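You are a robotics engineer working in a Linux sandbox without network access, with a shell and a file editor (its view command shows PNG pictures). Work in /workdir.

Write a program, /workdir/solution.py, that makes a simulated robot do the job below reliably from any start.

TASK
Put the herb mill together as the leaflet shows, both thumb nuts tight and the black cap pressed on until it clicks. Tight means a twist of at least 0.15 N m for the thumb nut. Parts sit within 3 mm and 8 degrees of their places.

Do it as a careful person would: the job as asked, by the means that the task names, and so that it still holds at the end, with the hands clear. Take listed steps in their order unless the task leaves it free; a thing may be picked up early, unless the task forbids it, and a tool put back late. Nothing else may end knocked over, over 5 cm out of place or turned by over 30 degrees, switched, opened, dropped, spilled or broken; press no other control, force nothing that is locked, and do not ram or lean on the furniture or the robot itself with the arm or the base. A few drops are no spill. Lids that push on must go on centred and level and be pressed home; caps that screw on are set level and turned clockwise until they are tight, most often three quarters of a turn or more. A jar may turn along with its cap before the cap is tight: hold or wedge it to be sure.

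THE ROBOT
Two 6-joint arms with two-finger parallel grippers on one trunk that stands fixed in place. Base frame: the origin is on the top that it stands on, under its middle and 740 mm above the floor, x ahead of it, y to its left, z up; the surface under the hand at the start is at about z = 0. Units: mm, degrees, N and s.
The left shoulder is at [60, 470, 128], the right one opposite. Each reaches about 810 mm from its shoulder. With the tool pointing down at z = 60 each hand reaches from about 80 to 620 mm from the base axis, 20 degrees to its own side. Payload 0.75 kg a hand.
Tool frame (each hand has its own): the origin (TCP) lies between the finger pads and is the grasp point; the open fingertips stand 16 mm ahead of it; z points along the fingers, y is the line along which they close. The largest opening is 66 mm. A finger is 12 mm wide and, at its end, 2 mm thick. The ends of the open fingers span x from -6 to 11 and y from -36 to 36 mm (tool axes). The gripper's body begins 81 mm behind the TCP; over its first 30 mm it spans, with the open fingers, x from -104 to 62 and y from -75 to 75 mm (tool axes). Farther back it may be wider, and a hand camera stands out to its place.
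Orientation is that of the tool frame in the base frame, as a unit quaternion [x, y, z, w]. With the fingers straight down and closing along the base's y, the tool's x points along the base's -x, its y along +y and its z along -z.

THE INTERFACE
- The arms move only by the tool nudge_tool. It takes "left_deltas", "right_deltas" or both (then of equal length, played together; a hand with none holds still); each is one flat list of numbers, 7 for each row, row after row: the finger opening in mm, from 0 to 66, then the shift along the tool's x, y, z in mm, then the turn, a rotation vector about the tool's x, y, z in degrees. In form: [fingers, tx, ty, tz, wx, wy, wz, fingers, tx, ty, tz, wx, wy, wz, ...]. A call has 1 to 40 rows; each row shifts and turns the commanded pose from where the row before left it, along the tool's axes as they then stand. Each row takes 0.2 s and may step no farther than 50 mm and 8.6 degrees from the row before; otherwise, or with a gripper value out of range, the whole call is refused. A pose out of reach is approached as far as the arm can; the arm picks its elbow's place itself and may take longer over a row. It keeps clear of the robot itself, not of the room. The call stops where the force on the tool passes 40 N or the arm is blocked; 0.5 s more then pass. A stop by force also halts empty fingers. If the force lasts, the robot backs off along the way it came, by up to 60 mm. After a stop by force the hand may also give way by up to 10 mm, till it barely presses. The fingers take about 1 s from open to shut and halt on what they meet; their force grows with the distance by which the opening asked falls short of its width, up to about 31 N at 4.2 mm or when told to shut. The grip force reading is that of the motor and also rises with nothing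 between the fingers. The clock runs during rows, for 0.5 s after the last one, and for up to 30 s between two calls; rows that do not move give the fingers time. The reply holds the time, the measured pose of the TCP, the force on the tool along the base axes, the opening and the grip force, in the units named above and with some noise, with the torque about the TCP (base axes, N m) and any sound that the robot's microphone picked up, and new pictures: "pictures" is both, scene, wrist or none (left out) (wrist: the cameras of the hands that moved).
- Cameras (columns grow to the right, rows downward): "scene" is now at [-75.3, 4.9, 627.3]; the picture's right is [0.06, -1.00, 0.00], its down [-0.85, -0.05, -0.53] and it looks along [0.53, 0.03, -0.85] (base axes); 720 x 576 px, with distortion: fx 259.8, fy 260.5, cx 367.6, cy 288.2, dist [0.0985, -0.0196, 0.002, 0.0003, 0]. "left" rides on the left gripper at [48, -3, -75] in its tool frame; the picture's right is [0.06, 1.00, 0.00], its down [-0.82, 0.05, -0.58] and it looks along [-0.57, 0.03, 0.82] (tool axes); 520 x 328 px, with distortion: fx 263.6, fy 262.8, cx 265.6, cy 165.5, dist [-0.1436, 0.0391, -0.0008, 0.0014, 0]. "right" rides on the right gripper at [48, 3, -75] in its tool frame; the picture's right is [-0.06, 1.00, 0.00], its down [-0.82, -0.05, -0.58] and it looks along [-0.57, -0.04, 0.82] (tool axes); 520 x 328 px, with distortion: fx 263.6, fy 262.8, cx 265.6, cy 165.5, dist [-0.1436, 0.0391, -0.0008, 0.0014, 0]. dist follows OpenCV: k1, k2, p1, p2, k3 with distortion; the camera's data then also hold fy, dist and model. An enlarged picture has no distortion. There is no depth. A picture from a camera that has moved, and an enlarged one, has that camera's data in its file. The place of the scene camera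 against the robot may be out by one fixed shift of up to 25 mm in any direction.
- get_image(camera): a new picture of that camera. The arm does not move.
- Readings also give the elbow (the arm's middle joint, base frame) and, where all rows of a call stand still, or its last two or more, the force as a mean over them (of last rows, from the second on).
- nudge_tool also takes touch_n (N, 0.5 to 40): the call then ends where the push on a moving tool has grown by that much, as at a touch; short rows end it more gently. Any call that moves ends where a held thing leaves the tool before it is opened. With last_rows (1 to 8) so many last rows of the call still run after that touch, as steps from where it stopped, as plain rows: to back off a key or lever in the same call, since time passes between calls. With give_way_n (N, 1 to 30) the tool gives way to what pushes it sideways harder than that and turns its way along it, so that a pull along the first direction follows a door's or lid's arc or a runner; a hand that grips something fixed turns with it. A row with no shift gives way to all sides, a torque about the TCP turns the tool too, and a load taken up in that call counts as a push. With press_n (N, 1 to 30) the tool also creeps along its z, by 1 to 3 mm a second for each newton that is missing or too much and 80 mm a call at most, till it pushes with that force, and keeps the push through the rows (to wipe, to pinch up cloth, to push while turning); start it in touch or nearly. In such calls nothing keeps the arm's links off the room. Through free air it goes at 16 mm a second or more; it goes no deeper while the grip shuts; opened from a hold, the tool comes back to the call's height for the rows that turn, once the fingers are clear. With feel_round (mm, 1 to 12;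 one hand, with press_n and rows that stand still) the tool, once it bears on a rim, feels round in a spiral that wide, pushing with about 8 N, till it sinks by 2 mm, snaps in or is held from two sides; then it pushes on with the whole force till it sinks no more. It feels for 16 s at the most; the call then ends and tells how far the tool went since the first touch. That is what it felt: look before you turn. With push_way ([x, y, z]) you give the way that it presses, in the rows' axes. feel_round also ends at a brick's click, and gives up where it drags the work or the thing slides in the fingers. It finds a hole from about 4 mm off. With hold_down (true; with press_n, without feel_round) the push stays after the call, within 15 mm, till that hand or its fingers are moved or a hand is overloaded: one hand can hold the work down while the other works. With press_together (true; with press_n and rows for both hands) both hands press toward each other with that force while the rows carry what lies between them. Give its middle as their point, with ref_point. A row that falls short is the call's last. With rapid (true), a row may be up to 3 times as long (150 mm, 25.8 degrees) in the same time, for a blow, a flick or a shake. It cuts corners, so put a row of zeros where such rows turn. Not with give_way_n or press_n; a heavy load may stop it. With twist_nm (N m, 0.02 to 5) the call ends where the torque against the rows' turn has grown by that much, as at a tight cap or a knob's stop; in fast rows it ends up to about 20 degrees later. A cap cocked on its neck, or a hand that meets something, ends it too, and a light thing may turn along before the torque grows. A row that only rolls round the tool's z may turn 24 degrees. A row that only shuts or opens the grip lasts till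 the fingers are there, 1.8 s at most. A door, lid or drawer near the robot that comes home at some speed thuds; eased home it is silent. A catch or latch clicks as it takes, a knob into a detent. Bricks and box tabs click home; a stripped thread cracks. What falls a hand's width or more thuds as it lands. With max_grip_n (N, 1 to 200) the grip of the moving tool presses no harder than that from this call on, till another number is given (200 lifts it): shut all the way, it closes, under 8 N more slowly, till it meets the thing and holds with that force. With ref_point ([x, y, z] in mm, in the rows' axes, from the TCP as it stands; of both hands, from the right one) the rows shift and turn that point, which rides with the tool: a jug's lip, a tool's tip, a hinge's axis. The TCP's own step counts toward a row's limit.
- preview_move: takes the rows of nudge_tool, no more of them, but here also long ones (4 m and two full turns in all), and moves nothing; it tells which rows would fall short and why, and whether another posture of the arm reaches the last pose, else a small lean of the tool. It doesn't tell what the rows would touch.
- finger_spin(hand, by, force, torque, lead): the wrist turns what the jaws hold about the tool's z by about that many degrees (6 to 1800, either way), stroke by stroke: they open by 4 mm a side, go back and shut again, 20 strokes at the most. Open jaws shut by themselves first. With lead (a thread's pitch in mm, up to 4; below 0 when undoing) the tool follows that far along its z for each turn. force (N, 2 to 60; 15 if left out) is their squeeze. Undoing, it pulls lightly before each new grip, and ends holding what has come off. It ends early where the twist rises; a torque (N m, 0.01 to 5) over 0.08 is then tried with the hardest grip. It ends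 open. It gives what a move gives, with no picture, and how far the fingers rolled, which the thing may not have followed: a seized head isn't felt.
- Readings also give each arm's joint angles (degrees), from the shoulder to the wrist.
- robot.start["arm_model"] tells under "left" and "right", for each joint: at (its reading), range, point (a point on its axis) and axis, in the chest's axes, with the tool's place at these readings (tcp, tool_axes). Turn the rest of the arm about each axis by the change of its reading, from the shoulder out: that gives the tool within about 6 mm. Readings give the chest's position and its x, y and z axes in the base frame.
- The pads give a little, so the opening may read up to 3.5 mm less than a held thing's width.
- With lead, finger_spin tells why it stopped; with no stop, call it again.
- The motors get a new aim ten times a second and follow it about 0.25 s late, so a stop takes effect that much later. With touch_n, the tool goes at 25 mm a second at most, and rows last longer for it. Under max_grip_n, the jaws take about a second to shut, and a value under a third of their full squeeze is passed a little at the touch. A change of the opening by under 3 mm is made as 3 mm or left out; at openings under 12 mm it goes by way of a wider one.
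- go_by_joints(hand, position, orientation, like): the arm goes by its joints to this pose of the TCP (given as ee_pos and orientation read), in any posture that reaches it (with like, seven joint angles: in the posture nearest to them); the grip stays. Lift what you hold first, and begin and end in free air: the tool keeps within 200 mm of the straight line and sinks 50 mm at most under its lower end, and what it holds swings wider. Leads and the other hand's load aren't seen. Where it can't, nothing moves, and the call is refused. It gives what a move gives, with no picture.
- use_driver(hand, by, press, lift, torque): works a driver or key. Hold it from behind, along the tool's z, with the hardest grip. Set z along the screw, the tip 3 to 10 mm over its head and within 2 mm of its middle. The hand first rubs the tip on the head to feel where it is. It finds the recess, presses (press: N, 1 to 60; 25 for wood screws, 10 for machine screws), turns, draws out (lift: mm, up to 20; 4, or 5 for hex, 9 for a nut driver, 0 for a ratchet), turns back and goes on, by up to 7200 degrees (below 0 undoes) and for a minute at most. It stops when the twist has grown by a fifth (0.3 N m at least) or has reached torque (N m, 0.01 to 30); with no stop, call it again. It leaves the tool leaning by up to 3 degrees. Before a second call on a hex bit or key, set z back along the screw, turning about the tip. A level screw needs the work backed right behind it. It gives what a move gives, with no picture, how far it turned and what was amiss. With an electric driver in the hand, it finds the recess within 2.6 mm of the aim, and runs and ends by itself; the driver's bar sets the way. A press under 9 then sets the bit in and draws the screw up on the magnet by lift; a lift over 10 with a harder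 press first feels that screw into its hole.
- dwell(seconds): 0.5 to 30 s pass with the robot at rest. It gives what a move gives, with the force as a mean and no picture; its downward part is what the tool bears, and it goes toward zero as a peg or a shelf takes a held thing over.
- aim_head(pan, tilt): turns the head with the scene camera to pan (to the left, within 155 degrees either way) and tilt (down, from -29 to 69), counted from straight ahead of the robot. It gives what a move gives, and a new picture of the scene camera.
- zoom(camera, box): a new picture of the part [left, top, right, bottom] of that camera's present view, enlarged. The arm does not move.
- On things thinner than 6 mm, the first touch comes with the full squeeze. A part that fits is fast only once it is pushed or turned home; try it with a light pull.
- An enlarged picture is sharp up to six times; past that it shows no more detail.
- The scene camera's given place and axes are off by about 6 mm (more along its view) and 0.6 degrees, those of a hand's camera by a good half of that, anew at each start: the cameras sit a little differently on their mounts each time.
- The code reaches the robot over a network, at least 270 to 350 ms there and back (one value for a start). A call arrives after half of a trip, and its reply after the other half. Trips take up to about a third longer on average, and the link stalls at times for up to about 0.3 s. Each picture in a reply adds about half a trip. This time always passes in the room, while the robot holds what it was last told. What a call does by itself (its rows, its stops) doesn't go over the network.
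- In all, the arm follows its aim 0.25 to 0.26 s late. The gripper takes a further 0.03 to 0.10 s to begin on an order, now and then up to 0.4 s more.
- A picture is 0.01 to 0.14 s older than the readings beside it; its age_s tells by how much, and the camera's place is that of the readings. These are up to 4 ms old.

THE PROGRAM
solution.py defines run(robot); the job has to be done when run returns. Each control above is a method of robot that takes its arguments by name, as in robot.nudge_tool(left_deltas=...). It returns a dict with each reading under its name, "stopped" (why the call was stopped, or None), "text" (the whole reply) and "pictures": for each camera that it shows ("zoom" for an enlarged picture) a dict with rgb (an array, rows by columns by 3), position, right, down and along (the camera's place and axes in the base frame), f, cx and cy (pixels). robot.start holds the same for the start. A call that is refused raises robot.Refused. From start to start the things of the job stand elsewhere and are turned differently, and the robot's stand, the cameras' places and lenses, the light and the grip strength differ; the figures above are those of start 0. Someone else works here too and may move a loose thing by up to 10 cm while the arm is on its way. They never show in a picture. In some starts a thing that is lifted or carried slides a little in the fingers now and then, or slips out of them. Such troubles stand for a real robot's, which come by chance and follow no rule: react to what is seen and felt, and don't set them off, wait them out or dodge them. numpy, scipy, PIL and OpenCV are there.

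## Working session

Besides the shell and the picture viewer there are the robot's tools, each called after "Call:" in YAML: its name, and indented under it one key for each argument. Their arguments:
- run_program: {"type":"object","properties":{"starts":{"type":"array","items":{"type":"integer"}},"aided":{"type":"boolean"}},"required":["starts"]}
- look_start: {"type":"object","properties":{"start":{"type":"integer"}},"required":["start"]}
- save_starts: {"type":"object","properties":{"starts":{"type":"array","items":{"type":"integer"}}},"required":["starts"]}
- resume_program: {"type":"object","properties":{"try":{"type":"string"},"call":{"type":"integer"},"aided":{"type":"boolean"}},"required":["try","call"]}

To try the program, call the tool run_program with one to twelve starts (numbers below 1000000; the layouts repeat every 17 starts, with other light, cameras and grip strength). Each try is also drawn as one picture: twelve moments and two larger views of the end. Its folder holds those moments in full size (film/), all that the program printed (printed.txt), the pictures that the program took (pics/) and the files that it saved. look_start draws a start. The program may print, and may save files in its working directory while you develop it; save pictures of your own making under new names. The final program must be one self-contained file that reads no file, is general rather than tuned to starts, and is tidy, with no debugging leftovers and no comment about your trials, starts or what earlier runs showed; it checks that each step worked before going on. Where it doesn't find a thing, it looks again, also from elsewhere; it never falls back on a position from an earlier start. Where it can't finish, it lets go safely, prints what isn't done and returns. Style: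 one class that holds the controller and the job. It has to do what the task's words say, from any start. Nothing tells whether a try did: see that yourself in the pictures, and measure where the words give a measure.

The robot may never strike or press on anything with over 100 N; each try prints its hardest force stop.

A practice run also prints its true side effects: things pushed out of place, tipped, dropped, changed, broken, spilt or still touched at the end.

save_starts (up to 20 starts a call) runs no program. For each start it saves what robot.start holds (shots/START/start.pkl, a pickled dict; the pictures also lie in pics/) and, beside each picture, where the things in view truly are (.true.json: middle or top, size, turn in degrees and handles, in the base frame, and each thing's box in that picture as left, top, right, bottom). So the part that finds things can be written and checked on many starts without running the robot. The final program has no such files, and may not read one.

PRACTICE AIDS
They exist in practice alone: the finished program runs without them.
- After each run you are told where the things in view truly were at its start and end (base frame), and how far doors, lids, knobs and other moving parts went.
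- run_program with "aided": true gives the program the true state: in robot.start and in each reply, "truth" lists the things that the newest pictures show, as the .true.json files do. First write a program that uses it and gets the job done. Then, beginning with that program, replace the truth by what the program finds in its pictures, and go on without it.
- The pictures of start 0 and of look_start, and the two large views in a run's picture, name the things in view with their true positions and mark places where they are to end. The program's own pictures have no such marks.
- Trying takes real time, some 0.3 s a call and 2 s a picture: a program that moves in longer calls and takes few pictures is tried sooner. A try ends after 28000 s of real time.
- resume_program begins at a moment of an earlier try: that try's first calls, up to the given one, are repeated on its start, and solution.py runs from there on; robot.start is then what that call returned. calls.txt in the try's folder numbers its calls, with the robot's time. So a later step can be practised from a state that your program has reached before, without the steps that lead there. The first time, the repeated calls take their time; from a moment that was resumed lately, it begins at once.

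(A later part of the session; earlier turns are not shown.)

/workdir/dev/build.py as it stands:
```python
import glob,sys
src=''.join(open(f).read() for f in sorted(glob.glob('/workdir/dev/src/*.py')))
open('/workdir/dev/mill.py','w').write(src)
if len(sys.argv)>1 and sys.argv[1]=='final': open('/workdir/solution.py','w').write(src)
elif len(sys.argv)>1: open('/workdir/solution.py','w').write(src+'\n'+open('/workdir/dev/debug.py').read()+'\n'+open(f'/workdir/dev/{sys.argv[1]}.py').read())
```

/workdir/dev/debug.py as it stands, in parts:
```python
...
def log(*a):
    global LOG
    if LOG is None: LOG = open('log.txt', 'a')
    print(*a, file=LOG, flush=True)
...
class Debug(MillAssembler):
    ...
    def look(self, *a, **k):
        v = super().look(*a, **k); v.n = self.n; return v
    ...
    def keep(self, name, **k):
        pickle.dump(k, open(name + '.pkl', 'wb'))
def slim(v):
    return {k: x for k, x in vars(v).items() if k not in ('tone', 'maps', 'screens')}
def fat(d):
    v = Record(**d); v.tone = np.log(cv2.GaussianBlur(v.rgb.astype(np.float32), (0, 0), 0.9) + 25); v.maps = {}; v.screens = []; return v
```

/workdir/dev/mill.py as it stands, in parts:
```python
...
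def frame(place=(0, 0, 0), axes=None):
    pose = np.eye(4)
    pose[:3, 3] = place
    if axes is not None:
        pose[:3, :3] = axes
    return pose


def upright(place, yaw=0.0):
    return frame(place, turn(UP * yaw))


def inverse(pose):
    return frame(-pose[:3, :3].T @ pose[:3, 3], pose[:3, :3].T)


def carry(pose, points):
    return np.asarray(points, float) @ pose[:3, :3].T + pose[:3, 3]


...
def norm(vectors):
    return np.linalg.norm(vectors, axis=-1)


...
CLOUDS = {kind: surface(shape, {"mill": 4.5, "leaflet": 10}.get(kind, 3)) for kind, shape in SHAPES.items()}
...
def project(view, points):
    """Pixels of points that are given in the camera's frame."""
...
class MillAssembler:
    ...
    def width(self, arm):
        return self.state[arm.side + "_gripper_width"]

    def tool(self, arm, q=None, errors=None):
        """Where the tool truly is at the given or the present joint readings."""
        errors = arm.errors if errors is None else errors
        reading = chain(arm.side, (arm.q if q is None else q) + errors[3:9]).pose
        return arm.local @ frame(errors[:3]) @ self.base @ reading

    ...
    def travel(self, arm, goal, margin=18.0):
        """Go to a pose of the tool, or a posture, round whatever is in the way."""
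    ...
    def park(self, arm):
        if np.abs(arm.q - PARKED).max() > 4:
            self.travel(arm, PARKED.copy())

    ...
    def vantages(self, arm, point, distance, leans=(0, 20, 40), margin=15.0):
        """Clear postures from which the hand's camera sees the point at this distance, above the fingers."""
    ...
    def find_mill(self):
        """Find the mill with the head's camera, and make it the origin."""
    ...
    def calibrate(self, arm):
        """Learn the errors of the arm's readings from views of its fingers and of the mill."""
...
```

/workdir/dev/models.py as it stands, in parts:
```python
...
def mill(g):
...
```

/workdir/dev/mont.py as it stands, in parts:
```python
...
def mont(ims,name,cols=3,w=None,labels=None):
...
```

Call:
run_program:
  starts: [0,1,2,3,4,5,6,7,8]
  aided: true

```text
start 0: the program ran to its end; ended at 18 s after 15 calls; force stops 0; side effects: none; picture: runs/018_start0/film.png
truly, at the start (base frame, mm): mill box middle [183.0, 183.0, 19.0], turned 138.0 degrees; burr spindle middle [199.0, 79.0, 58.0], turned 59.0 degrees; burr ring middle [225.0, -64.0, 10.0], turned 167.0 degrees; mill hopper middle [428.0, 297.0, 24.0], turned 131.0 degrees; hopper lid middle [269.0, 396.0, 8.0], turned 68.0 degrees; setting collar middle [192.0, -374.0, 5.0], turned 9.0 degrees; crank handle middle [208.0, -218.0, 17.0], turned 106.0 degrees; thumb nut middle [453.0, -339.0, 7.0], turned -11.0 degrees; thumb nut middle [442.0, -225.0, 7.0], turned -4.0 degrees; spindle cap middle [443.0, -42.0, 8.0], turned 48.0 degrees; spindle rest middle [420.0, -130.0, 11.0], turned -90.0 degrees; leaflet middle [627.0, 25.0, 133.0], turned -91.0 degrees
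truly, at the end (base frame, mm): mill box middle [183.0, 183.0, 19.0], turned 138.0 degrees; burr spindle middle [199.0, 79.0, 58.0], turned 59.0 degrees; burr ring middle [225.0, -64.0, 10.0], turned 167.0 degrees; mill hopper middle [428.0, 297.0, 24.0], turned 131.0 degrees; hopper lid middle [269.0, 396.0, 8.0], turned 68.0 degrees; setting collar middle [192.0, -374.0, 5.0], turned 9.0 degrees; crank handle middle [208.0, -218.0, 17.0], turned 106.0 degrees; thumb nut middle [453.0, -339.0, 7.0], turned -11.0 degrees; thumb nut middle [442.0, -225.0, 7.0], turned -4.0 degrees; spindle cap middle [443.0, -42.0, 8.0], turned 48.0 degrees

start 1: the program ran to its end; ended at 15 s after 15 calls; force stops 0; side effects: none; picture: runs/018_start1/film.png
truly, at the start (base frame, mm): mill box middle [135.0, 283.0, 19.0], turned -82.0 degrees; burr spindle middle [440.0, -6.0, 58.0], turned -59.0 degrees; burr ring middle [227.0, 189.0, 10.0], turned -55.0 degrees; mill hopper middle [385.0, 460.0, 24.0], turned 76.0 degrees; hopper lid middle [215.0, 396.0, 8.0], turned 151.0 degrees; setting collar middle [226.0, 59.0, 5.0], turned -54.0 degrees; crank handle middle [455.0, 146.0, 17.0], turned 160.0 degrees; thumb nut middle [244.0, -325.0, 7.0], turned 44.0 degrees; thumb nut middle [498.0, -4.0, 7.0], turned 121.0 degrees; spindle cap middle [300.0, -346.0, 8.0], turned 53.0 degrees
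truly, at the end (base frame, mm): mill box middle [135.0, 283.0, 19.0], turned -82.0 degrees; burr spindle middle [440.0, -6.0, 58.0], turned -59.0 degrees; burr ring middle [227.0, 189.0, 10.0], turned -55.0 degrees; mill hopper middle [385.0, 460.0, 24.0], turned 76.0 degrees; hopper lid middle [215.0, 396.0, 8.0], turned 151.0 degrees; setting collar middle [226.0, 59.0, 5.0], turned -54.0 degrees; crank handle middle [455.0, 146.0, 17.0], turned 160.0 degrees; thumb nut middle [244.0, -325.0, 7.0], turned 44.0 degrees; thumb nut middle [498.0, -4.0, 7.0], turned 121.0 degrees; spindle cap middle [300.0, -346.0, 8.0], turned 53.0 degrees

start 2: the program ran to its end; ended at 18 s after 15 calls; force stops 0; side effects: none; picture: runs/018_start2/film.png
truly, at the start (base frame, mm): mill box middle [350.0, 251.0, 19.0], turned -70.0 degrees; burr spindle middle [343.0, 167.0, 58.0], turned -142.0 degrees; burr ring middle [359.0, -283.0, 10.0], turned -108.0 degrees; mill hopper middle [559.0, 344.0, 24.0], turned 126.0 degrees; hopper lid middle [239.0, 402.0, 8.0], turned 176.0 degrees; setting collar middle [261.0, -264.0, 5.0], turned -103.0 degrees; crank handle middle [417.0, -465.0, 17.0], turned 43.0 degrees; thumb nut middle [403.0, -392.0, 7.0], turned -158.0 degrees; thumb nut middle [184.0, -57.0, 7.0], turned 16.0 degrees; spindle cap middle [226.0, -25.0, 8.0], turned -159.0 degrees; spindle rest middle [420.0, -130.0, 11.0], turned -90.0 degrees; leaflet middle [600.0, 7.0, 133.0], turned -80.0 degrees
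truly, at the end (base frame, mm): mill box middle [350.0, 251.0, 19.0], turned -70.0 degrees; burr spindle middle [343.0, 167.0, 58.0], turned -142.0 degrees; burr ring middle [359.0, -283.0, 10.0], turned -108.0 degrees; mill hopper middle [559.0, 344.0, 24.0], turned 126.0 degrees; hopper lid middle [239.0, 402.0, 8.0], turned 176.0 degrees; setting collar middle [261.0, -264.0, 5.0], turned -103.0 degrees; crank handle middle [417.0, -465.0, 17.0], turned 43.0 degrees; thumb nut middle [403.0, -392.0, 7.0], turned -158.0 degrees; thumb nut middle [184.0, -57.0, 7.0], turned 16.0 degrees; spindle cap middle [226.0, -25.0, 8.0], turned -159.0 degrees

start 3: the program ran to its end; ended at 18 s after 15 calls; force stops 0; side effects: none; picture: runs/018_start3/film.png
truly, at the start (base frame, mm): mill box middle [208.0, 121.0, 19.0], turned 71.0 degrees; burr spindle middle [486.0, -112.0, 58.0], turned 164.0 degrees; burr ring middle [338.0, -116.0, 10.0], turned -105.0 degrees; mill hopper middle [463.0, 61.0, 24.0], turned 86.0 degrees; hopper lid middle [312.0, 251.0, 8.0], turned 37.0 degrees; setting collar middle [436.0, -292.0, 5.0], turned 113.0 degrees; crank handle middle [336.0, -243.0, 17.0], turned 114.0 degrees; thumb nut middle [273.0, -197.0, 7.0], turned 85.0 degrees; thumb nut middle [248.0, -64.0, 7.0], turned -82.0 degrees; spindle cap middle [224.0, -22.0, 8.0], turned 61.0 degrees; spindle rest middle [420.0, -130.0, 11.0], turned -90.0 degrees; leaflet middle [631.0, -1.0, 133.0], turned -88.0 degrees
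truly, at the end (base frame, mm): mill box middle [208.0, 121.0, 19.0], turned 71.0 degrees; burr spindle middle [486.0, -112.0, 58.0], turned 164.0 degrees; burr ring middle [338.0, -116.0, 10.0], turned -105.0 degrees; mill hopper middle [463.0, 61.0, 24.0], turned 86.0 degrees; hopper lid middle [312.0, 251.0, 8.0], turned 37.0 degrees; setting collar middle [436.0, -292.0, 5.0], turned 113.0 degrees; crank handle middle [336.0, -243.0, 17.0], turned 114.0 degrees; thumb nut middle [273.0, -197.0, 7.0], turned 85.0 degrees; thumb nut middle [248.0, -64.0, 7.0], turned -82.0 degrees; spindle cap middle [224.0, -22.0, 8.0], turned 61.0 degrees

start 4: the program ran to its end; ended at 18 s after 15 calls; force stops 0; side effects: none; picture: runs/018_start4/film.png
truly, at the start (base frame, mm): mill box middle [222.0, 169.0, 19.0], turned -30.0 degrees; burr spindle middle [298.0, -148.0, 58.0], turned 79.0 degrees; burr ring middle [198.0, -279.0, 10.0], turned 58.0 degrees; mill hopper middle [387.0, 413.0, 24.0], turned 125.0 degrees; hopper lid middle [404.0, 228.0, 8.0], turned -173.0 degrees; setting collar middle [159.0, 22.0, 5.0], turned 126.0 degrees; crank handle middle [452.0, -32.0, 17.0], turned 51.0 degrees; thumb nut middle [403.0, -260.0, 7.0], turned -144.0 degrees; thumb nut middle [373.0, -383.0, 7.0], turned 112.0 degrees; spindle cap middle [333.0, 134.0, 8.0], turned 157.0 degrees; spindle rest middle [420.0, -130.0, 11.0], turned -90.0 degrees; leaflet middle [639.0, 30.0, 133.0], turned -90.0 degrees
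truly, at the end (base frame, mm): mill box middle [222.0, 169.0, 19.0], turned -30.0 degrees; burr spindle middle [298.0, -148.0, 58.0], turned 79.0 degrees; burr ring middle [198.0, -279.0, 10.0], turned 58.0 degrees; mill hopper middle [387.0, 413.0, 24.0], turned 125.0 degrees; hopper lid middle [404.0, 228.0, 8.0], turned -173.0 degrees; setting collar middle [159.0, 22.0, 5.0], turned 126.0 degrees; crank handle middle [452.0, -32.0, 17.0], turned 51.0 degrees; thumb nut middle [403.0, -260.0, 7.0], turned -144.0 degrees; thumb nut middle [373.0, -383.0, 7.0], turned 112.0 degrees; spindle cap middle [333.0, 134.0, 8.0], turned 157.0 degrees

start 5: the program ran to its end; ended at 17 s after 15 calls; force stops 0; side effects: none; picture: runs/018_start5/film.png
truly, at the start (base frame, mm): mill box middle [196.0, 236.0, 19.0], turned 134.0 degrees; burr spindle middle [426.0, 35.0, 58.0], turned -169.0 degrees; burr ring middle [168.0, 91.0, 10.0], turned -112.0 degrees; mill hopper middle [396.0, 284.0, 24.0], turned -107.0 degrees; hopper lid middle [206.0, 411.0, 8.0], turned 126.0 degrees; setting collar middle [114.0, -185.0, 5.0], turned 154.0 degrees; crank handle middle [113.0, -3.0, 17.0], turned 180.0 degrees; thumb nut middle [335.0, -252.0, 7.0], turned 58.0 degrees; thumb nut middle [161.0, -132.0, 7.0], turned 86.0 degrees; spindle cap middle [341.0, -348.0, 8.0], turned 32.0 degrees
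truly, at the end (base frame, mm): mill box middle [196.0, 236.0, 19.0], turned 134.0 degrees; burr spindle middle [426.0, 35.0, 58.0], turned -169.0 degrees; burr ring middle [168.0, 91.0, 10.0], turned -112.0 degrees; mill hopper middle [396.0, 284.0, 24.0], turned -107.0 degrees; hopper lid middle [206.0, 411.0, 8.0], turned 126.0 degrees; setting collar middle [114.0, -185.0, 5.0], turned 154.0 degrees; crank handle middle [113.0, -3.0, 17.0], turned 180.0 degrees; thumb nut middle [335.0, -252.0, 7.0], turned 58.0 degrees; thumb nut middle [161.0, -132.0, 7.0], turned 86.0 degrees; spindle cap middle [341.0, -348.0, 8.0], turned 32.0 degrees

start 6: the program ran to its end; ended at 15 s after 15 calls; force stops 0; side effects: none; picture: runs/018_start6/film.png
truly, at the start (base frame, mm): mill box middle [205.0, 331.0, 19.0], turned -62.0 degrees; burr spindle middle [407.0, 56.0, 58.0], turned -104.0 degrees; burr ring middle [175.0, 15.0, 10.0], turned 176.0 degrees; mill hopper middle [418.0, 437.0, 24.0], turned -160.0 degrees; hopper lid middle [232.0, 461.0, 8.0], turned 178.0 degrees; setting collar middle [361.0, -225.0, 5.0], turned -103.0 degrees; crank handle middle [182.0, -237.0, 17.0], turned -9.0 degrees; thumb nut middle [183.0, -154.0, 7.0], turned 12.0 degrees; thumb nut middle [65.0, -274.0, 7.0], turned 65.0 degrees; spindle cap middle [214.0, 192.0, 8.0], turned -170.0 degrees; leaflet middle [582.0, 97.0, 133.0], turned -90.0 degrees
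truly, at the end (base frame, mm): mill box middle [205.0, 331.0, 19.0], turned -62.0 degrees; burr spindle middle [407.0, 56.0, 58.0], turned -104.0 degrees; burr ring middle [175.0, 15.0, 10.0], turned 176.0 degrees; mill hopper middle [418.0, 437.0, 24.0], turned -160.0 degrees; hopper lid middle [232.0, 461.0, 8.0], turned 178.0 degrees; setting collar middle [361.0, -225.0, 5.0], turned -103.0 degrees; crank handle middle [182.0, -237.0, 17.0], turned -9.0 degrees; thumb nut middle [183.0, -154.0, 7.0], turned 12.0 degrees; thumb nut middle [65.0, -274.0, 7.0], turned 65.0 degrees; spindle cap middle [214.0, 192.0, 8.0], turned -170.0 degrees

start 7: the program ran to its end; ended at 18 s after 15 calls; force stops 0; side effects: none; picture: runs/018_start7/film.png
truly, at the start (base frame, mm): mill box middle [215.0, 194.0, 19.0], turned 22.0 degrees; burr spindle middle [361.0, 44.0, 66.0], turned -163.0 degrees; burr ring middle [160.0, -133.0, 10.0], turned 128.0 degrees; mill hopper middle [370.0, 397.0, 24.0], turned 78.0 degrees; hopper lid middle [202.0, 335.0, 8.0], turned 118.0 degrees; setting collar middle [302.0, -103.0, 5.0], turned -5.0 degrees; crank handle middle [254.0, -172.0, 17.0], turned -22.0 degrees; thumb nut middle [536.0, -237.0, 7.0], turned 32.0 degrees; thumb nut middle [309.0, -288.0, 7.0], turned -168.0 degrees; spindle cap middle [421.0, -58.0, 8.0], turned -148.0 degrees; spindle rest middle [420.0, -130.0, 11.0], turned -90.0 degrees; leaflet middle [586.0, 128.0, 133.0], turned -95.0 degrees
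truly, at the end (base frame, mm): mill box middle [215.0, 194.0, 19.0], turned 22.0 degrees; burr spindle middle [361.0, 44.0, 66.0], turned -163.0 degrees; burr ring middle [160.0, -133.0, 10.0], turned 128.0 degrees; mill hopper middle [370.0, 397.0, 24.0], turned 78.0 degrees; hopper lid middle [202.0, 335.0, 8.0], turned 118.0 degrees; setting collar middle [302.0, -103.0, 5.0], turned -5.0 degrees; crank handle middle [254.0, -172.0, 17.0], turned -22.0 degrees; thumb nut middle [536.0, -237.0, 7.0], turned 32.0 degrees; thumb nut middle [309.0, -288.0, 7.0], turned -168.0 degrees; spindle cap middle [421.0, -58.0, 8.0], turned -148.0 degrees

start 8: the program ran to its end; ended at 19 s after 15 calls; force stops 0; side effects: none; picture: runs/018_start8/film.png
truly, at the start (base frame, mm): mill box middle [151.0, -98.0, 19.0], turned 86.0 degrees; burr spindle middle [98.0, -176.0, 58.0], turned -109.0 degrees; burr ring middle [339.0, -245.0, 10.0], turned 162.0 degrees; mill hopper middle [270.0, 404.0, 24.0], turned 25.0 degrees; hopper lid middle [90.0, 247.0, 8.0], turned 2.0 degrees; setting collar middle [55.0, 129.0, 5.0], turned -100.0 degrees; crank handle middle [257.0, -186.0, 17.0], turned 56.0 degrees; thumb nut middle [267.0, -281.0, 7.0], turned -22.0 degrees; thumb nut middle [2.0, -137.0, 7.0], turned 74.0 degrees; spindle cap middle [257.0, -385.0, 8.0], turned -115.0 degrees; leaflet middle [428.0, 77.0, 133.0], turned -93.0 degrees; spindle rest middle [270.0, -80.0, 11.0], turned -90.0 degrees; leaflet middle [741.0, 80.0, 133.0], turned 90.0 degrees
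truly, at the end (base frame, mm): mill box middle [151.0, -98.0, 19.0], turned 86.0 degrees; burr spindle middle [98.0, -176.0, 58.0], turned -109.0 degrees; burr ring middle [339.0, -245.0, 10.0], turned 162.0 degrees; mill hopper middle [270.0, 404.0, 24.0], turned 25.0 degrees; hopper lid middle [90.0, 247.0, 8.0], turned 2.0 degrees; setting collar middle [55.0, 129.0, 5.0], turned -100.0 degrees; crank handle middle [257.0, -186.0, 17.0], turned 56.0 degrees; thumb nut middle [267.0, -281.0, 7.0], turned -22.0 degrees; thumb nut middle [2.0, -137.0, 7.0], turned 74.0 degrees; spindle cap middle [257.0, -385.0, 8.0], turned -115.0 degrees
```

Call:
run_program:
  starts: [9,10,11,12,13,14,15,16]
  aided: true

```text
start 9: the program ran to its end; ended at 19 s after 15 calls; force stops 0; side effects: none; picture: runs/019_start9/film.png
truly, at the start (base frame, mm): mill box middle [182.0, 72.0, 19.0], turned 136.0 degrees; burr spindle middle [481.0, 117.0, 58.0], turned -7.0 degrees; burr ring middle [343.0, -88.0, 10.0], turned -11.0 degrees; mill hopper middle [428.0, 240.0, 24.0], turned 67.0 degrees; hopper lid middle [282.0, 430.0, 8.0], turned 67.0 degrees; setting collar middle [302.0, -156.0, 5.0], turned -150.0 degrees; crank handle middle [377.0, -223.0, 17.0], turned 105.0 degrees; thumb nut middle [533.0, -254.0, 7.0], turned -128.0 degrees; thumb nut middle [248.0, -91.0, 7.0], turned -111.0 degrees; spindle cap middle [446.0, -295.0, 8.0], turned -7.0 degrees; spindle rest middle [420.0, -130.0, 11.0], turned -90.0 degrees; leaflet middle [639.0, 30.0, 133.0], turned -90.0 degrees
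truly, at the end (base frame, mm): mill box middle [182.0, 72.0, 19.0], turned 136.0 degrees; burr spindle middle [481.0, 117.0, 58.0], turned -7.0 degrees; burr ring middle [343.0, -88.0, 10.0], turned -11.0 degrees; mill hopper middle [428.0, 240.0, 24.0], turned 67.0 degrees; hopper lid middle [282.0, 430.0, 8.0], turned 67.0 degrees; setting collar middle [302.0, -156.0, 5.0], turned -150.0 degrees; crank handle middle [377.0, -223.0, 17.0], turned 105.0 degrees; thumb nut middle [533.0, -254.0, 7.0], turned -128.0 degrees; thumb nut middle [248.0, -91.0, 7.0], turned -111.0 degrees; spindle cap middle [446.0, -295.0, 8.0], turned -7.0 degrees

start 10: the program ran to its end; ended at 16 s after 15 calls; force stops 0; side effects: none; picture: runs/019_start10/film.png
truly, at the start (base frame, mm): mill box middle [162.0, 315.0, 19.0], turned -33.0 degrees; burr spindle middle [446.0, 7.0, 58.0], turned -74.0 degrees; burr ring middle [205.0, 115.0, 10.0], turned -15.0 degrees; mill hopper middle [341.0, 388.0, 24.0], turned 47.0 degrees; hopper lid middle [328.0, 244.0, 8.0], turned 47.0 degrees; setting collar middle [346.0, -62.0, 5.0], turned -18.0 degrees; crank handle middle [225.0, -139.0, 17.0], turned -118.0 degrees; thumb nut middle [249.0, -294.0, 7.0], turned -107.0 degrees; thumb nut middle [228.0, -25.0, 7.0], turned 22.0 degrees; spindle cap middle [306.0, -291.0, 8.0], turned 102.0 degrees; leaflet middle [616.0, 100.0, 133.0], turned -84.0 degrees
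truly, at the end (base frame, mm): mill box middle [162.0, 315.0, 19.0], turned -33.0 degrees; burr spindle middle [446.0, 7.0, 58.0], turned -74.0 degrees; burr ring middle [205.0, 115.0, 10.0], turned -15.0 degrees; mill hopper middle [341.0, 388.0, 24.0], turned 47.0 degrees; hopper lid middle [328.0, 244.0, 8.0], turned 47.0 degrees; setting collar middle [346.0, -62.0, 5.0], turned -18.0 degrees; crank handle middle [225.0, -139.0, 17.0], turned -118.0 degrees; thumb nut middle [249.0, -294.0, 7.0], turned -107.0 degrees; thumb nut middle [228.0, -25.0, 7.0], turned 22.0 degrees; spindle cap middle [306.0, -291.0, 8.0], turned 102.0 degrees

start 11: the program ran to its end; ended at 18 s after 15 calls; force stops 0; side effects: none; picture: runs/019_start11/film.png
truly, at the start (base frame, mm): mill box middle [81.0, 263.0, 19.0], turned -24.0 degrees; burr spindle middle [481.0, -277.0, 58.0], turned -125.0 degrees; burr ring middle [324.0, -304.0, 10.0], turned 174.0 degrees; mill hopper middle [381.0, 237.0, 24.0], turned 114.0 degrees; hopper lid middle [153.0, 51.0, 8.0], turned -18.0 degrees; setting collar middle [286.0, -138.0, 5.0], turned -19.0 degrees; crank handle middle [122.0, -268.0, 17.0], turned 14.0 degrees; thumb nut middle [428.0, -197.0, 7.0], turned 71.0 degrees; thumb nut middle [128.0, -69.0, 7.0], turned 122.0 degrees; spindle cap middle [288.0, -86.0, 8.0], turned 97.0 degrees; spindle rest middle [370.0, -130.0, 11.0], turned -90.0 degrees; leaflet middle [569.0, -21.0, 133.0], turned -91.0 degrees
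truly, at the end (base frame, mm): mill box middle [81.0, 263.0, 19.0], turned -24.0 degrees; burr spindle middle [481.0, -277.0, 58.0], turned -125.0 degrees; burr ring middle [324.0, -304.0, 10.0], turned 174.0 degrees; mill hopper middle [381.0, 237.0, 24.0], turned 114.0 degrees; hopper lid middle [153.0, 51.0, 8.0], turned -18.0 degrees; setting collar middle [286.0, -138.0, 5.0], turned -19.0 degrees; crank handle middle [122.0, -268.0, 17.0], turned 14.0 degrees; thumb nut middle [428.0, -197.0, 7.0], turned 71.0 degrees; thumb nut middle [128.0, -69.0, 7.0], turned 122.0 degrees; spindle cap middle [288.0, -86.0, 8.0], turned 97.0 degrees

start 12: the program ran to its end; ended at 18 s after 15 calls; force stops 0; side effects: none; picture: runs/019_start12/film.png
truly, at the start (base frame, mm): mill box middle [247.0, 172.0, 19.0], turned 167.0 degrees; burr spindle middle [150.0, -238.0, 58.0], turned -150.0 degrees; burr ring middle [326.0, -143.0, 10.0], turned -108.0 degrees; mill hopper middle [338.0, 348.0, 24.0], turned 85.0 degrees; hopper lid middle [138.0, 301.0, 8.0], turned 103.0 degrees; setting collar middle [193.0, -57.0, 5.0], turned 152.0 degrees; crank handle middle [226.0, 23.0, 17.0], turned 154.0 degrees; thumb nut middle [247.0, -255.0, 7.0], turned 170.0 degrees; thumb nut middle [292.0, -375.0, 7.0], turned -70.0 degrees; spindle cap middle [305.0, -439.0, 8.0], turned 95.0 degrees; spindle rest middle [420.0, -130.0, 11.0], turned -90.0 degrees; leaflet middle [580.0, 144.0, 133.0], turned -103.0 degrees
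truly, at the end (base frame, mm): mill box middle [247.0, 172.0, 19.0], turned 167.0 degrees; burr spindle middle [150.0, -238.0, 58.0], turned -150.0 degrees; burr ring middle [326.0, -143.0, 10.0], turned -108.0 degrees; mill hopper middle [338.0, 348.0, 24.0], turned 85.0 degrees; hopper lid middle [138.0, 301.0, 8.0], turned 103.0 degrees; setting collar middle [193.0, -57.0, 5.0], turned 152.0 degrees; crank handle middle [226.0, 23.0, 17.0], turned 154.0 degrees; thumb nut middle [247.0, -255.0, 7.0], turned 170.0 degrees; thumb nut middle [292.0, -375.0, 7.0], turned -70.0 degrees; spindle cap middle [305.0, -439.0, 8.0], turned 95.0 degrees

start 13: the program ran to its end; ended at 18 s after 15 calls; force stops 0; side effects: none; picture: runs/019_start13/film.png
truly, at the start (base frame, mm): mill box middle [142.0, 248.0, 19.0], turned 125.0 degrees; burr spindle middle [167.0, -146.0, 58.0], turned 3.0 degrees; burr ring middle [367.0, -191.0, 10.0], turned 40.0 degrees; mill hopper middle [425.0, 236.0, 24.0], turned -103.0 degrees; hopper lid middle [352.0, 399.0, 8.0], turned 116.0 degrees; setting collar middle [354.0, -306.0, 5.0], turned 106.0 degrees; crank handle middle [114.0, -199.0, 17.0], turned -73.0 degrees; thumb nut middle [564.0, -216.0, 7.0], turned 70.0 degrees; thumb nut middle [252.0, -303.0, 7.0], turned -37.0 degrees; spindle cap middle [366.0, -256.0, 8.0], turned 165.0 degrees; spindle rest middle [420.0, -80.0, 11.0], turned -90.0 degrees; leaflet middle [628.0, 156.0, 133.0], turned -95.0 degrees
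truly, at the end (base frame, mm): mill box middle [142.0, 248.0, 19.0], turned 125.0 degrees; burr spindle middle [167.0, -146.0, 58.0], turned 3.0 degrees; burr ring middle [367.0, -191.0, 10.0], turned 40.0 degrees; mill hopper middle [425.0, 236.0, 24.0], turned -103.0 degrees; hopper lid middle [352.0, 399.0, 8.0], turned 116.0 degrees; setting collar middle [354.0, -306.0, 5.0], turned 106.0 degrees; crank handle middle [114.0, -199.0, 17.0], turned -73.0 degrees; thumb nut middle [564.0, -216.0, 7.0], turned 70.0 degrees; thumb nut middle [252.0, -303.0, 7.0], turned -37.0 degrees; spindle cap middle [366.0, -256.0, 8.0], turned 165.0 degrees

start 14: the program ran to its end; ended at 18 s after 15 calls; force stops 0; side effects: none; picture: runs/019_start14/film.png
truly, at the start (base frame, mm): mill box middle [151.0, -43.0, 19.0], turned 178.0 degrees; burr spindle middle [240.0, 88.0, 66.0], turned -167.0 degrees; burr ring middle [167.0, 87.0, 10.0], turned -8.0 degrees; mill hopper middle [422.0, 387.0, 24.0], turned 0.0 degrees; hopper lid middle [242.0, 266.0, 8.0], turned 166.0 degrees; setting collar middle [371.0, -165.0, 5.0], turned -102.0 degrees; crank handle middle [263.0, -215.0, 17.0], turned 126.0 degrees; thumb nut middle [144.0, -195.0, 7.0], turned -74.0 degrees; thumb nut middle [389.0, -249.0, 7.0], turned -19.0 degrees; spindle cap middle [106.0, -273.0, 8.0], turned -151.0 degrees; leaflet middle [592.0, 71.0, 133.0], turned -91.0 degrees; spindle rest middle [370.0, -80.0, 11.0], turned -90.0 degrees
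truly, at the end (base frame, mm): mill box middle [151.0, -43.0, 19.0], turned 178.0 degrees; burr spindle middle [240.0, 88.0, 66.0], turned -167.0 degrees; burr ring middle [167.0, 87.0, 10.0], turned -8.0 degrees; mill hopper middle [422.0, 387.0, 24.0], turned 0.0 degrees; hopper lid middle [242.0, 266.0, 8.0], turned 166.0 degrees; setting collar middle [371.0, -165.0, 5.0], turned -102.0 degrees; crank handle middle [263.0, -215.0, 17.0], turned 126.0 degrees; thumb nut middle [144.0, -195.0, 7.0], turned -74.0 degrees; thumb nut middle [389.0, -249.0, 7.0], turned -19.0 degrees; spindle cap middle [106.0, -273.0, 8.0], turned -151.0 degrees

start 15: the program ran to its end; ended at 18 s after 15 calls; force stops 0; side effects: none; picture: runs/019_start15/film.png
truly, at the start (base frame, mm): mill box middle [491.0, 318.0, 19.0], turned -94.0 degrees; burr spindle middle [367.0, -211.0, 58.0], turned 91.0 degrees; burr ring middle [325.0, -76.0, 10.0], turned -141.0 degrees; mill hopper middle [459.0, 424.0, 24.0], turned 19.0 degrees; hopper lid middle [243.0, 425.0, 8.0], turned -2.0 degrees; setting collar middle [326.0, -354.0, 5.0], turned 63.0 degrees; crank handle middle [290.0, -241.0, 17.0], turned 167.0 degrees; thumb nut middle [292.0, -142.0, 7.0], turned 42.0 degrees; thumb nut middle [224.0, -335.0, 7.0], turned 119.0 degrees; spindle cap middle [239.0, 111.0, 8.0], turned -24.0 degrees; spindle rest middle [420.0, -80.0, 11.0], turned -90.0 degrees; leaflet middle [609.0, 6.0, 133.0], turned -93.0 degrees
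truly, at the end (base frame, mm): mill box middle [491.0, 318.0, 19.0], turned -94.0 degrees; burr spindle middle [367.0, -211.0, 58.0], turned 91.0 degrees; burr ring middle [325.0, -76.0, 10.0], turned -141.0 degrees; mill hopper middle [459.0, 424.0, 24.0], turned 19.0 degrees; hopper lid middle [243.0, 425.0, 8.0], turned -2.0 degrees; setting collar middle [326.0, -354.0, 5.0], turned 63.0 degrees; crank handle middle [290.0, -241.0, 17.0], turned 167.0 degrees; thumb nut middle [292.0, -142.0, 7.0], turned 42.0 degrees; thumb nut middle [224.0, -335.0, 7.0], turned 119.0 degrees; spindle cap middle [239.0, 111.0, 8.0], turned -24.0 degrees

start 16: the program ran to its end; ended at 18 s after 15 calls; force stops 0; side effects: none; picture: runs/019_start16/film.png
truly, at the start (base frame, mm): mill box middle [454.0, 177.0, 19.0], turned -85.0 degrees; burr spindle middle [495.0, -78.0, 58.0], turned -96.0 degrees; burr ring middle [305.0, 177.0, 10.0], turned 86.0 degrees; mill hopper middle [401.0, 292.0, 24.0], turned -18.0 degrees; hopper lid middle [295.0, 464.0, 8.0], turned 100.0 degrees; setting collar middle [332.0, -240.0, 5.0], turned -134.0 degrees; crank handle middle [471.0, 48.0, 17.0], turned -82.0 degrees; thumb nut middle [484.0, -197.0, 7.0], turned 6.0 degrees; thumb nut middle [435.0, -55.0, 7.0], turned 101.0 degrees; spindle cap middle [230.0, -10.0, 8.0], turned -139.0 degrees; spindle rest middle [420.0, -130.0, 11.0], turned -90.0 degrees; leaflet middle [639.0, 30.0, 133.0], turned -90.0 degrees
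truly, at the end (base frame, mm): mill box middle [454.0, 177.0, 19.0], turned -85.0 degrees; burr spindle middle [495.0, -78.0, 58.0], turned -96.0 degrees; burr ring middle [305.0, 177.0, 10.0], turned 86.0 degrees; mill hopper middle [401.0, 292.0, 24.0], turned -18.0 degrees; hopper lid middle [295.0, 464.0, 8.0], turned 100.0 degrees; setting collar middle [332.0, -240.0, 5.0], turned -134.0 degrees; crank handle middle [471.0, 48.0, 17.0], turned -82.0 degrees; thumb nut middle [484.0, -197.0, 7.0], turned 6.0 degrees; thumb nut middle [435.0, -55.0, 7.0], turned 101.0 degrees; spindle cap middle [230.0, -10.0, 8.0], turned -139.0 degrees
```

```bash
cd /workdir/dev; cat >> debug.py <<'E'
KINDS = {'mill box': 'box', 'burr spindle': 'spindle', 'burr ring': 'ring', 'mill hopper': 'hopper', 'hopper lid': 'lid', 'setting collar': 'collar',
         'crank handle': 'crank', 'thumb nut': 'nut', 'spindle cap': 'cap', 'spindle rest': 'rest', 'leaflet': 'leaflet'}
def mill_xy(base):
    p = inverse(base)[:2, 3]
    return np.array(min([(350, 30), (350, 80), (300, 30), (300, 80), (200, 80), (200, 30), (250, 30), (250, 80)], key=lambda c: norm(p - c)), float)
def true_things(truth, base):
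    out = {}; c = mill_xy(base)
    for t in (truth['things'] if isinstance(truth, dict) else truth):
        kind = KINDS.get(t['name'])
        if not kind: continue
        yaw = t['yaw'] + {'box': 90, 'leaflet': 90}.get(kind, 0)
        pose = upright([t['centre'][0] - c[0], t['centre'][1] - c[1], t['foot_top_z'][0]], yaw)
        if kind == 'crank': pose = pose @ frame([-29.5, 0, 0])
        name = kind if kind not in out else kind + '2'
        out[name] = Record(kind=kind, pose=pose, tilt=t.get('tilt'))
    return out
E
cat > x3.py <<'E'
def run(robot):
    m=Debug(robot); V=[]
    try:
        m.find_mill(); m.things.update(true_things(robot.start['truth'],m.base))
        for arm in m.arms:
            m.calibrate(arm); log(arm.side,arm.errors)
            for name in ('spindle','crank','box','nut','cap','collar'):
                t=m.things[name]
                if (t.pose[1,3]>0)!=(arm.side=='left') and abs(t.pose[1,3])>100: continue
                cloud=carry(t.pose,CLOUDS[t.kind]); mid=(cloud.min(0)+cloud.max(0))/2
                Q=list(m.vantages(arm,mid,190 if name in('spindle','box') else 155,(-20,0,25,50,70,85),10))
                if not Q: continue
                done=[Q[0]]
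                for k in range(7 if name in ('spindle','crank','box') else 3):
                    way=lambda q:(m.tool(arm,q)@arm.mount)[:3,3]
                    if k: done.append(max(Q,key=lambda q:min(norm(way(q)-way(p)) for p in done)))
                    try: m.travel(arm,done[-1],15)
                    except RuntimeError as e: log(e); continue
                    v=m.look(arm,cloud,14); V.append(dict(slim(v),name=name,side=arm.side,width=m.width(arm),tool=m.tool(arm),truth=true_things(m.state.get('truth') or [],m.base)))
            m.park(arm)
    except Exception: log(traceback.format_exc()); print('EXC')
    m.keep('data',V=V,things=m.things)
E
python3 build.py x3
```

```text
(no output)
```

Call:
run_program:
  starts: [0,12]
  aided: true

```text
start 0: the program ran to its end; ended at 343 s after 124 calls; force stops 0; side effects: none; picture: runs/020_start0/film.png
truly, at the start (base frame, mm): mill box middle [183.0, 183.0, 19.0], turned 138.0 degrees; burr spindle middle [199.0, 79.0, 58.0], turned 59.0 degrees; burr ring middle [225.0, -64.0, 10.0], turned 167.0 degrees; mill hopper middle [428.0, 297.0, 24.0], turned 131.0 degrees; hopper lid middle [269.0, 396.0, 8.0], turned 68.0 degrees; setting collar middle [192.0, -374.0, 5.0], turned 9.0 degrees; crank handle middle [208.0, -218.0, 17.0], turned 106.0 degrees; thumb nut middle [453.0, -339.0, 7.0], turned -11.0 degrees; thumb nut middle [442.0, -225.0, 7.0], turned -4.0 degrees; spindle cap middle [443.0, -42.0, 8.0], turned 48.0 degrees; spindle rest middle [420.0, -130.0, 11.0], turned -90.0 degrees; leaflet middle [627.0, 25.0, 133.0], turned -91.0 degrees
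truly, at the end (base frame, mm): mill box middle [183.0, 183.0, 19.0], turned 138.0 degrees; burr spindle middle [199.0, 79.0, 58.0], turned 59.0 degrees; burr ring middle [225.0, -64.0, 10.0], turned 167.0 degrees; mill hopper middle [428.0, 297.0, 24.0], turned 131.0 degrees; hopper lid middle [269.0, 396.0, 8.0], turned 68.0 degrees; setting collar middle [192.0, -374.0, 5.0], turned 9.0 degrees; crank handle middle [208.0, -218.0, 17.0], turned 106.0 degrees; thumb nut middle [453.0, -339.0, 7.0], turned -11.0 degrees; thumb nut middle [442.0, -225.0, 7.0], turned -4.0 degrees; spindle cap middle [443.0, -42.0, 8.0], turned 48.0 degrees

start 12: the program ran to its end; ended at 350 s after 126 calls; force stops 0; side effects: none; picture: runs/020_start12/film.png
truly, at the start (base frame, mm): mill box middle [247.0, 172.0, 19.0], turned 167.0 degrees; burr spindle middle [150.0, -238.0, 58.0], turned -150.0 degrees; burr ring middle [326.0, -143.0, 10.0], turned -108.0 degrees; mill hopper middle [338.0, 348.0, 24.0], turned 85.0 degrees; hopper lid middle [138.0, 301.0, 8.0], turned 103.0 degrees; setting collar middle [193.0, -57.0, 5.0], turned 152.0 degrees; crank handle middle [226.0, 23.0, 17.0], turned 154.0 degrees; thumb nut middle [247.0, -255.0, 7.0], turned 170.0 degrees; thumb nut middle [292.0, -375.0, 7.0], turned -70.0 degrees; spindle cap middle [305.0, -439.0, 8.0], turned 95.0 degrees; spindle rest middle [420.0, -130.0, 11.0], turned -90.0 degrees; leaflet middle [580.0, 144.0, 133.0], turned -103.0 degrees
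truly, at the end (base frame, mm): mill box middle [247.0, 172.0, 19.0], turned 167.0 degrees; burr spindle middle [150.0, -238.0, 58.0], turned -150.0 degrees; burr ring middle [326.0, -143.0, 10.0], turned -108.0 degrees; mill hopper middle [338.0, 348.0, 24.0], turned 85.0 degrees; hopper lid middle [138.0, 301.0, 8.0], turned 103.0 degrees; setting collar middle [193.0, -57.0, 5.0], turned 152.0 degrees; crank handle middle [226.0, 23.0, 17.0], turned 154.0 degrees; thumb nut middle [247.0, -255.0, 7.0], turned 170.0 degrees; thumb nut middle [292.0, -375.0, 7.0], turned -70.0 degrees; spindle cap middle [305.0, -439.0, 8.0], turned 95.0 degrees
```

```bash
cd /workdir/dev; cat > h.py <<'E'
# offline helper: from h import *
import sys; sys.path.insert(0,'/workdir/dev')
exec(open('/workdir/dev/mill.py').read()); exec(open('/workdir/dev/debug.py').read())
from mont import mont
def load(p): return pickle.load(open('/workdir/runs/'+p if p.endswith('.pkl') else '/workdir/runs/'+p+'/data.pkl','rb'))
E
cat ../runs/020_start*/log.txt | head -20
python3 - <<'E'
from h import *
V=load('020_start0')['V']+load('020_start12')['V']
print([(i,v['name']) for i,v in enumerate(V)])
S=[v for v in V if v['name']=='spindle']
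mont([v['rgb'] for v in S][:12],'/workdir/m.png',3,520)
E
```

```text
left [10.64 13.06 -0.39 -0.48 -0.23  0.55  0.57  0.2  -3.06  3.07 -1.53 -2.93 -0.18  0.07 -0.17]
right [ 7.32  9.82 -0.39 -0.23  0.18 -0.4   1.09  0.14 -2.89  1.43  0.51 -8.28  0.27  0.05  0.08]
left [-6.98 11.96 -1.19 -0.15 -0.21 -0.14  0.91  1.96  2.26  1.84 -0.22 -3.12  0.04  0.32 -0.32]
right [-14.97   8.5   -0.36   0.44   0.03   0.14  -1.74  -0.36  -0.79  -2.92  -3.1   -3.45   0.05   0.04  -0.34]
[(0, 'spindle'), (1, 'spindle'), (2, 'spindle'), (3, 'spindle'), (4, 'spindle'), (5, 'spindle'), (6, 'spindle'), (7, 'box'), (8, 'box'), (9, 'box'), (10, 'box'), (11, 'box'), (12, 'box'), (13, 'box'), (14, 'cap'), (15, 'cap'), (16, 'cap'), (17, 'spindle'), (18, 'spindle'), (19, 'spindle'), (20, 'spindle'), (21, 'spindle'), (22, 'spindle'), (23, 'spindle'), (24, 'crank'), (25, 'crank'), (26, 'crank'), (27, 'crank'), (28, 'crank'), (29, 'crank'), (30, 'crank'), (31, 'nut'), (32, 'nut'), (33, 'nut'), (34, 'cap'), (35, 'cap'), (36, 'cap'), (37, 'collar'), (38, 'collar'), (39, 'collar'), (40, 'crank'), (41, 'crank'), (42, 'crank'), (43, 'crank'), (44, 'crank'), (45, 'crank'), (46, 'crank'), (47, 'box'), (48, 'box'), (49, 'box'), (50, 'box'), (51, 'box'), (52, 'box'), (53, 'box'), (54, 'collar'), (55, 'collar'), (56, 'collar'), (57, 'spindle'), (58, 'spindle'), (59, 'spindle'), (60, 'spindle'), (61, 'spindle'), (62, 'spindle'), (63, 'spindle'), (64, 'crank'), (65, 'crank'), (66, 'crank'), (67, 'crank'), (68, 'crank'), (69, 'crank'), (70, 'crank'), (71, 'nut'), (72, 'nut'), (73, 'nut'), (74, 'cap'), (75, 'cap'), (76, 'cap'), (77, 'collar'), (78, 'collar'), (79, 'collar')]
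```

View /workdir/m.png

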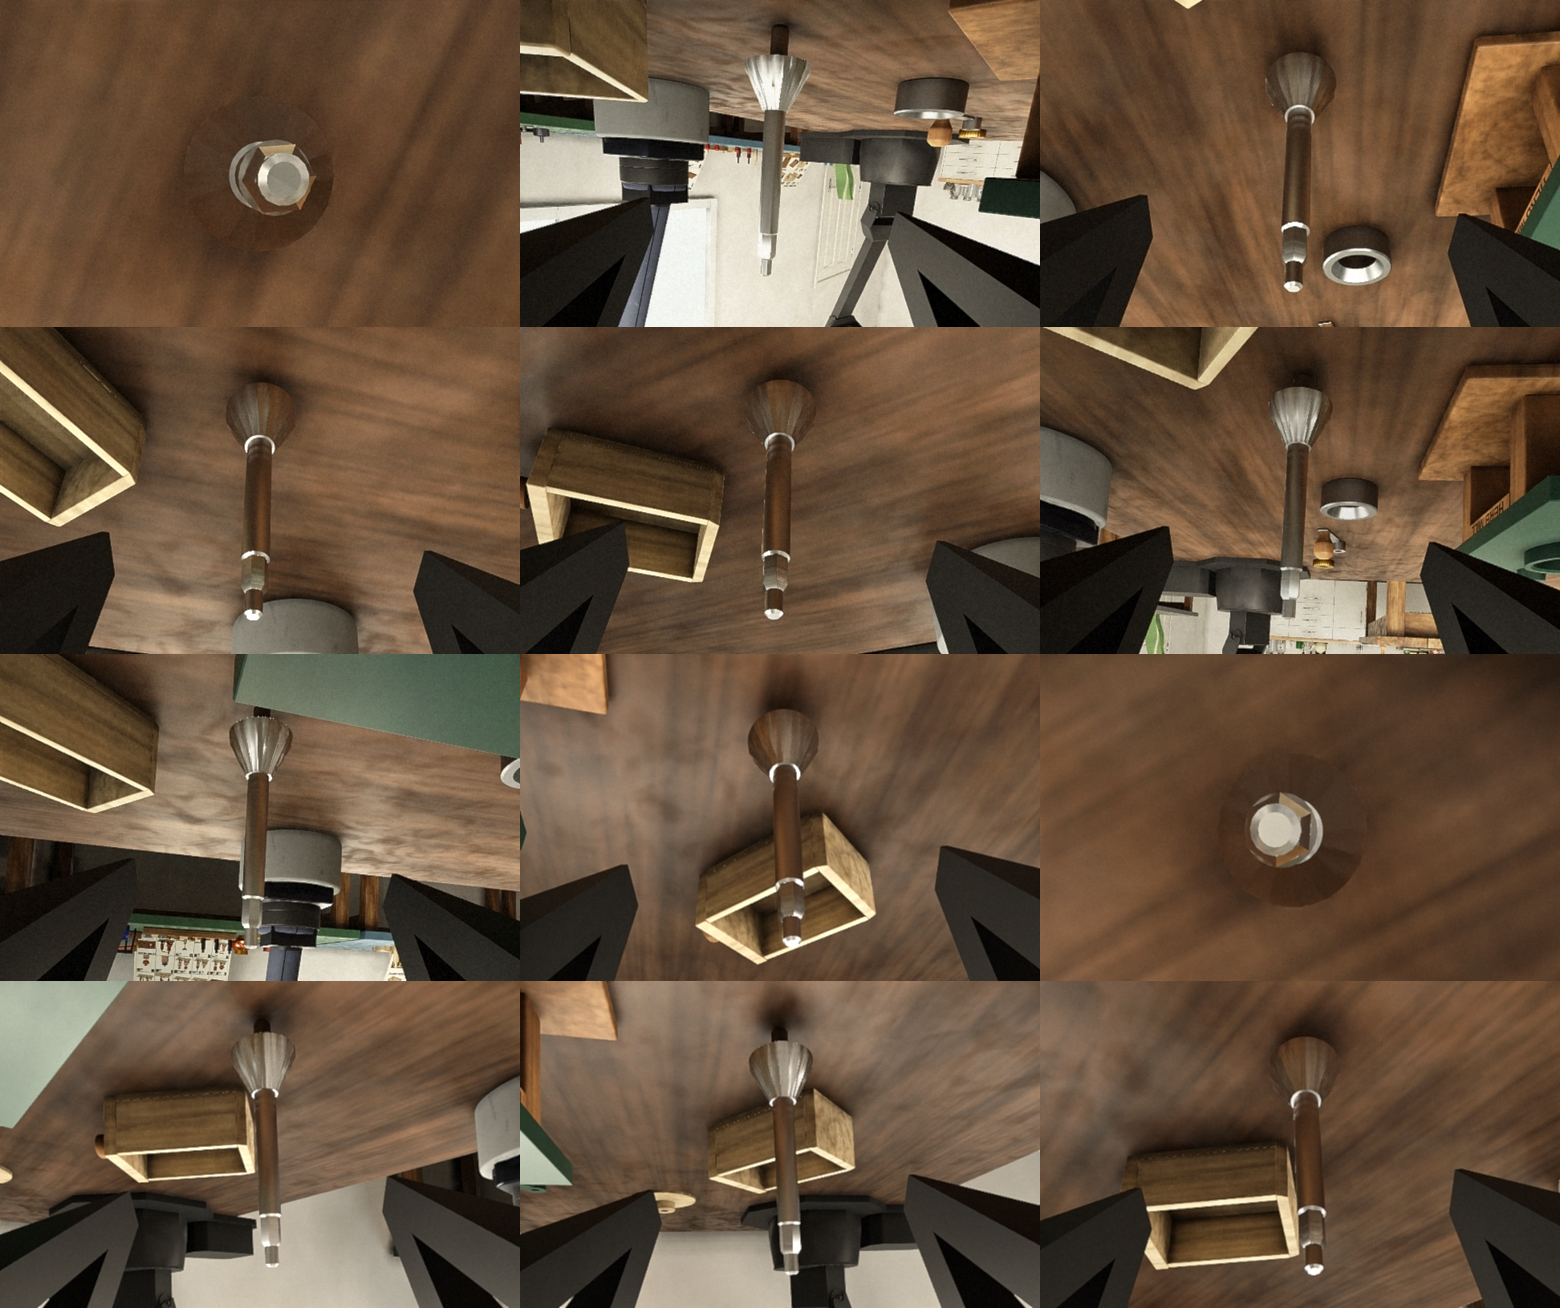

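```bash
cd /workdir/dev; python3 - <<'E'
from h import *
V=load('020_start0')['V']+load('020_start12')['V']
def crop(i,pts,pad=6,w=380):
    v=fat(V[i]); T=load('020_start0')['things']['spindle'].pose
    p=project(v,carry(inverse(v.pose)@T,pts)); c=p.mean(0); r=50
    return cv2.resize(cv2.getRectSubPix(v.rgb,(2*r,2*r),tuple(map(float,c)))[::-1,::-1],(w,w),interpolation=cv2.INTER_CUBIC)
mont([crop(i,[[0,0,z]]) for z in (100,20) for i in (1,2,3,20)],'/workdir/m.png',4)
E
```

```text
(no output)
```

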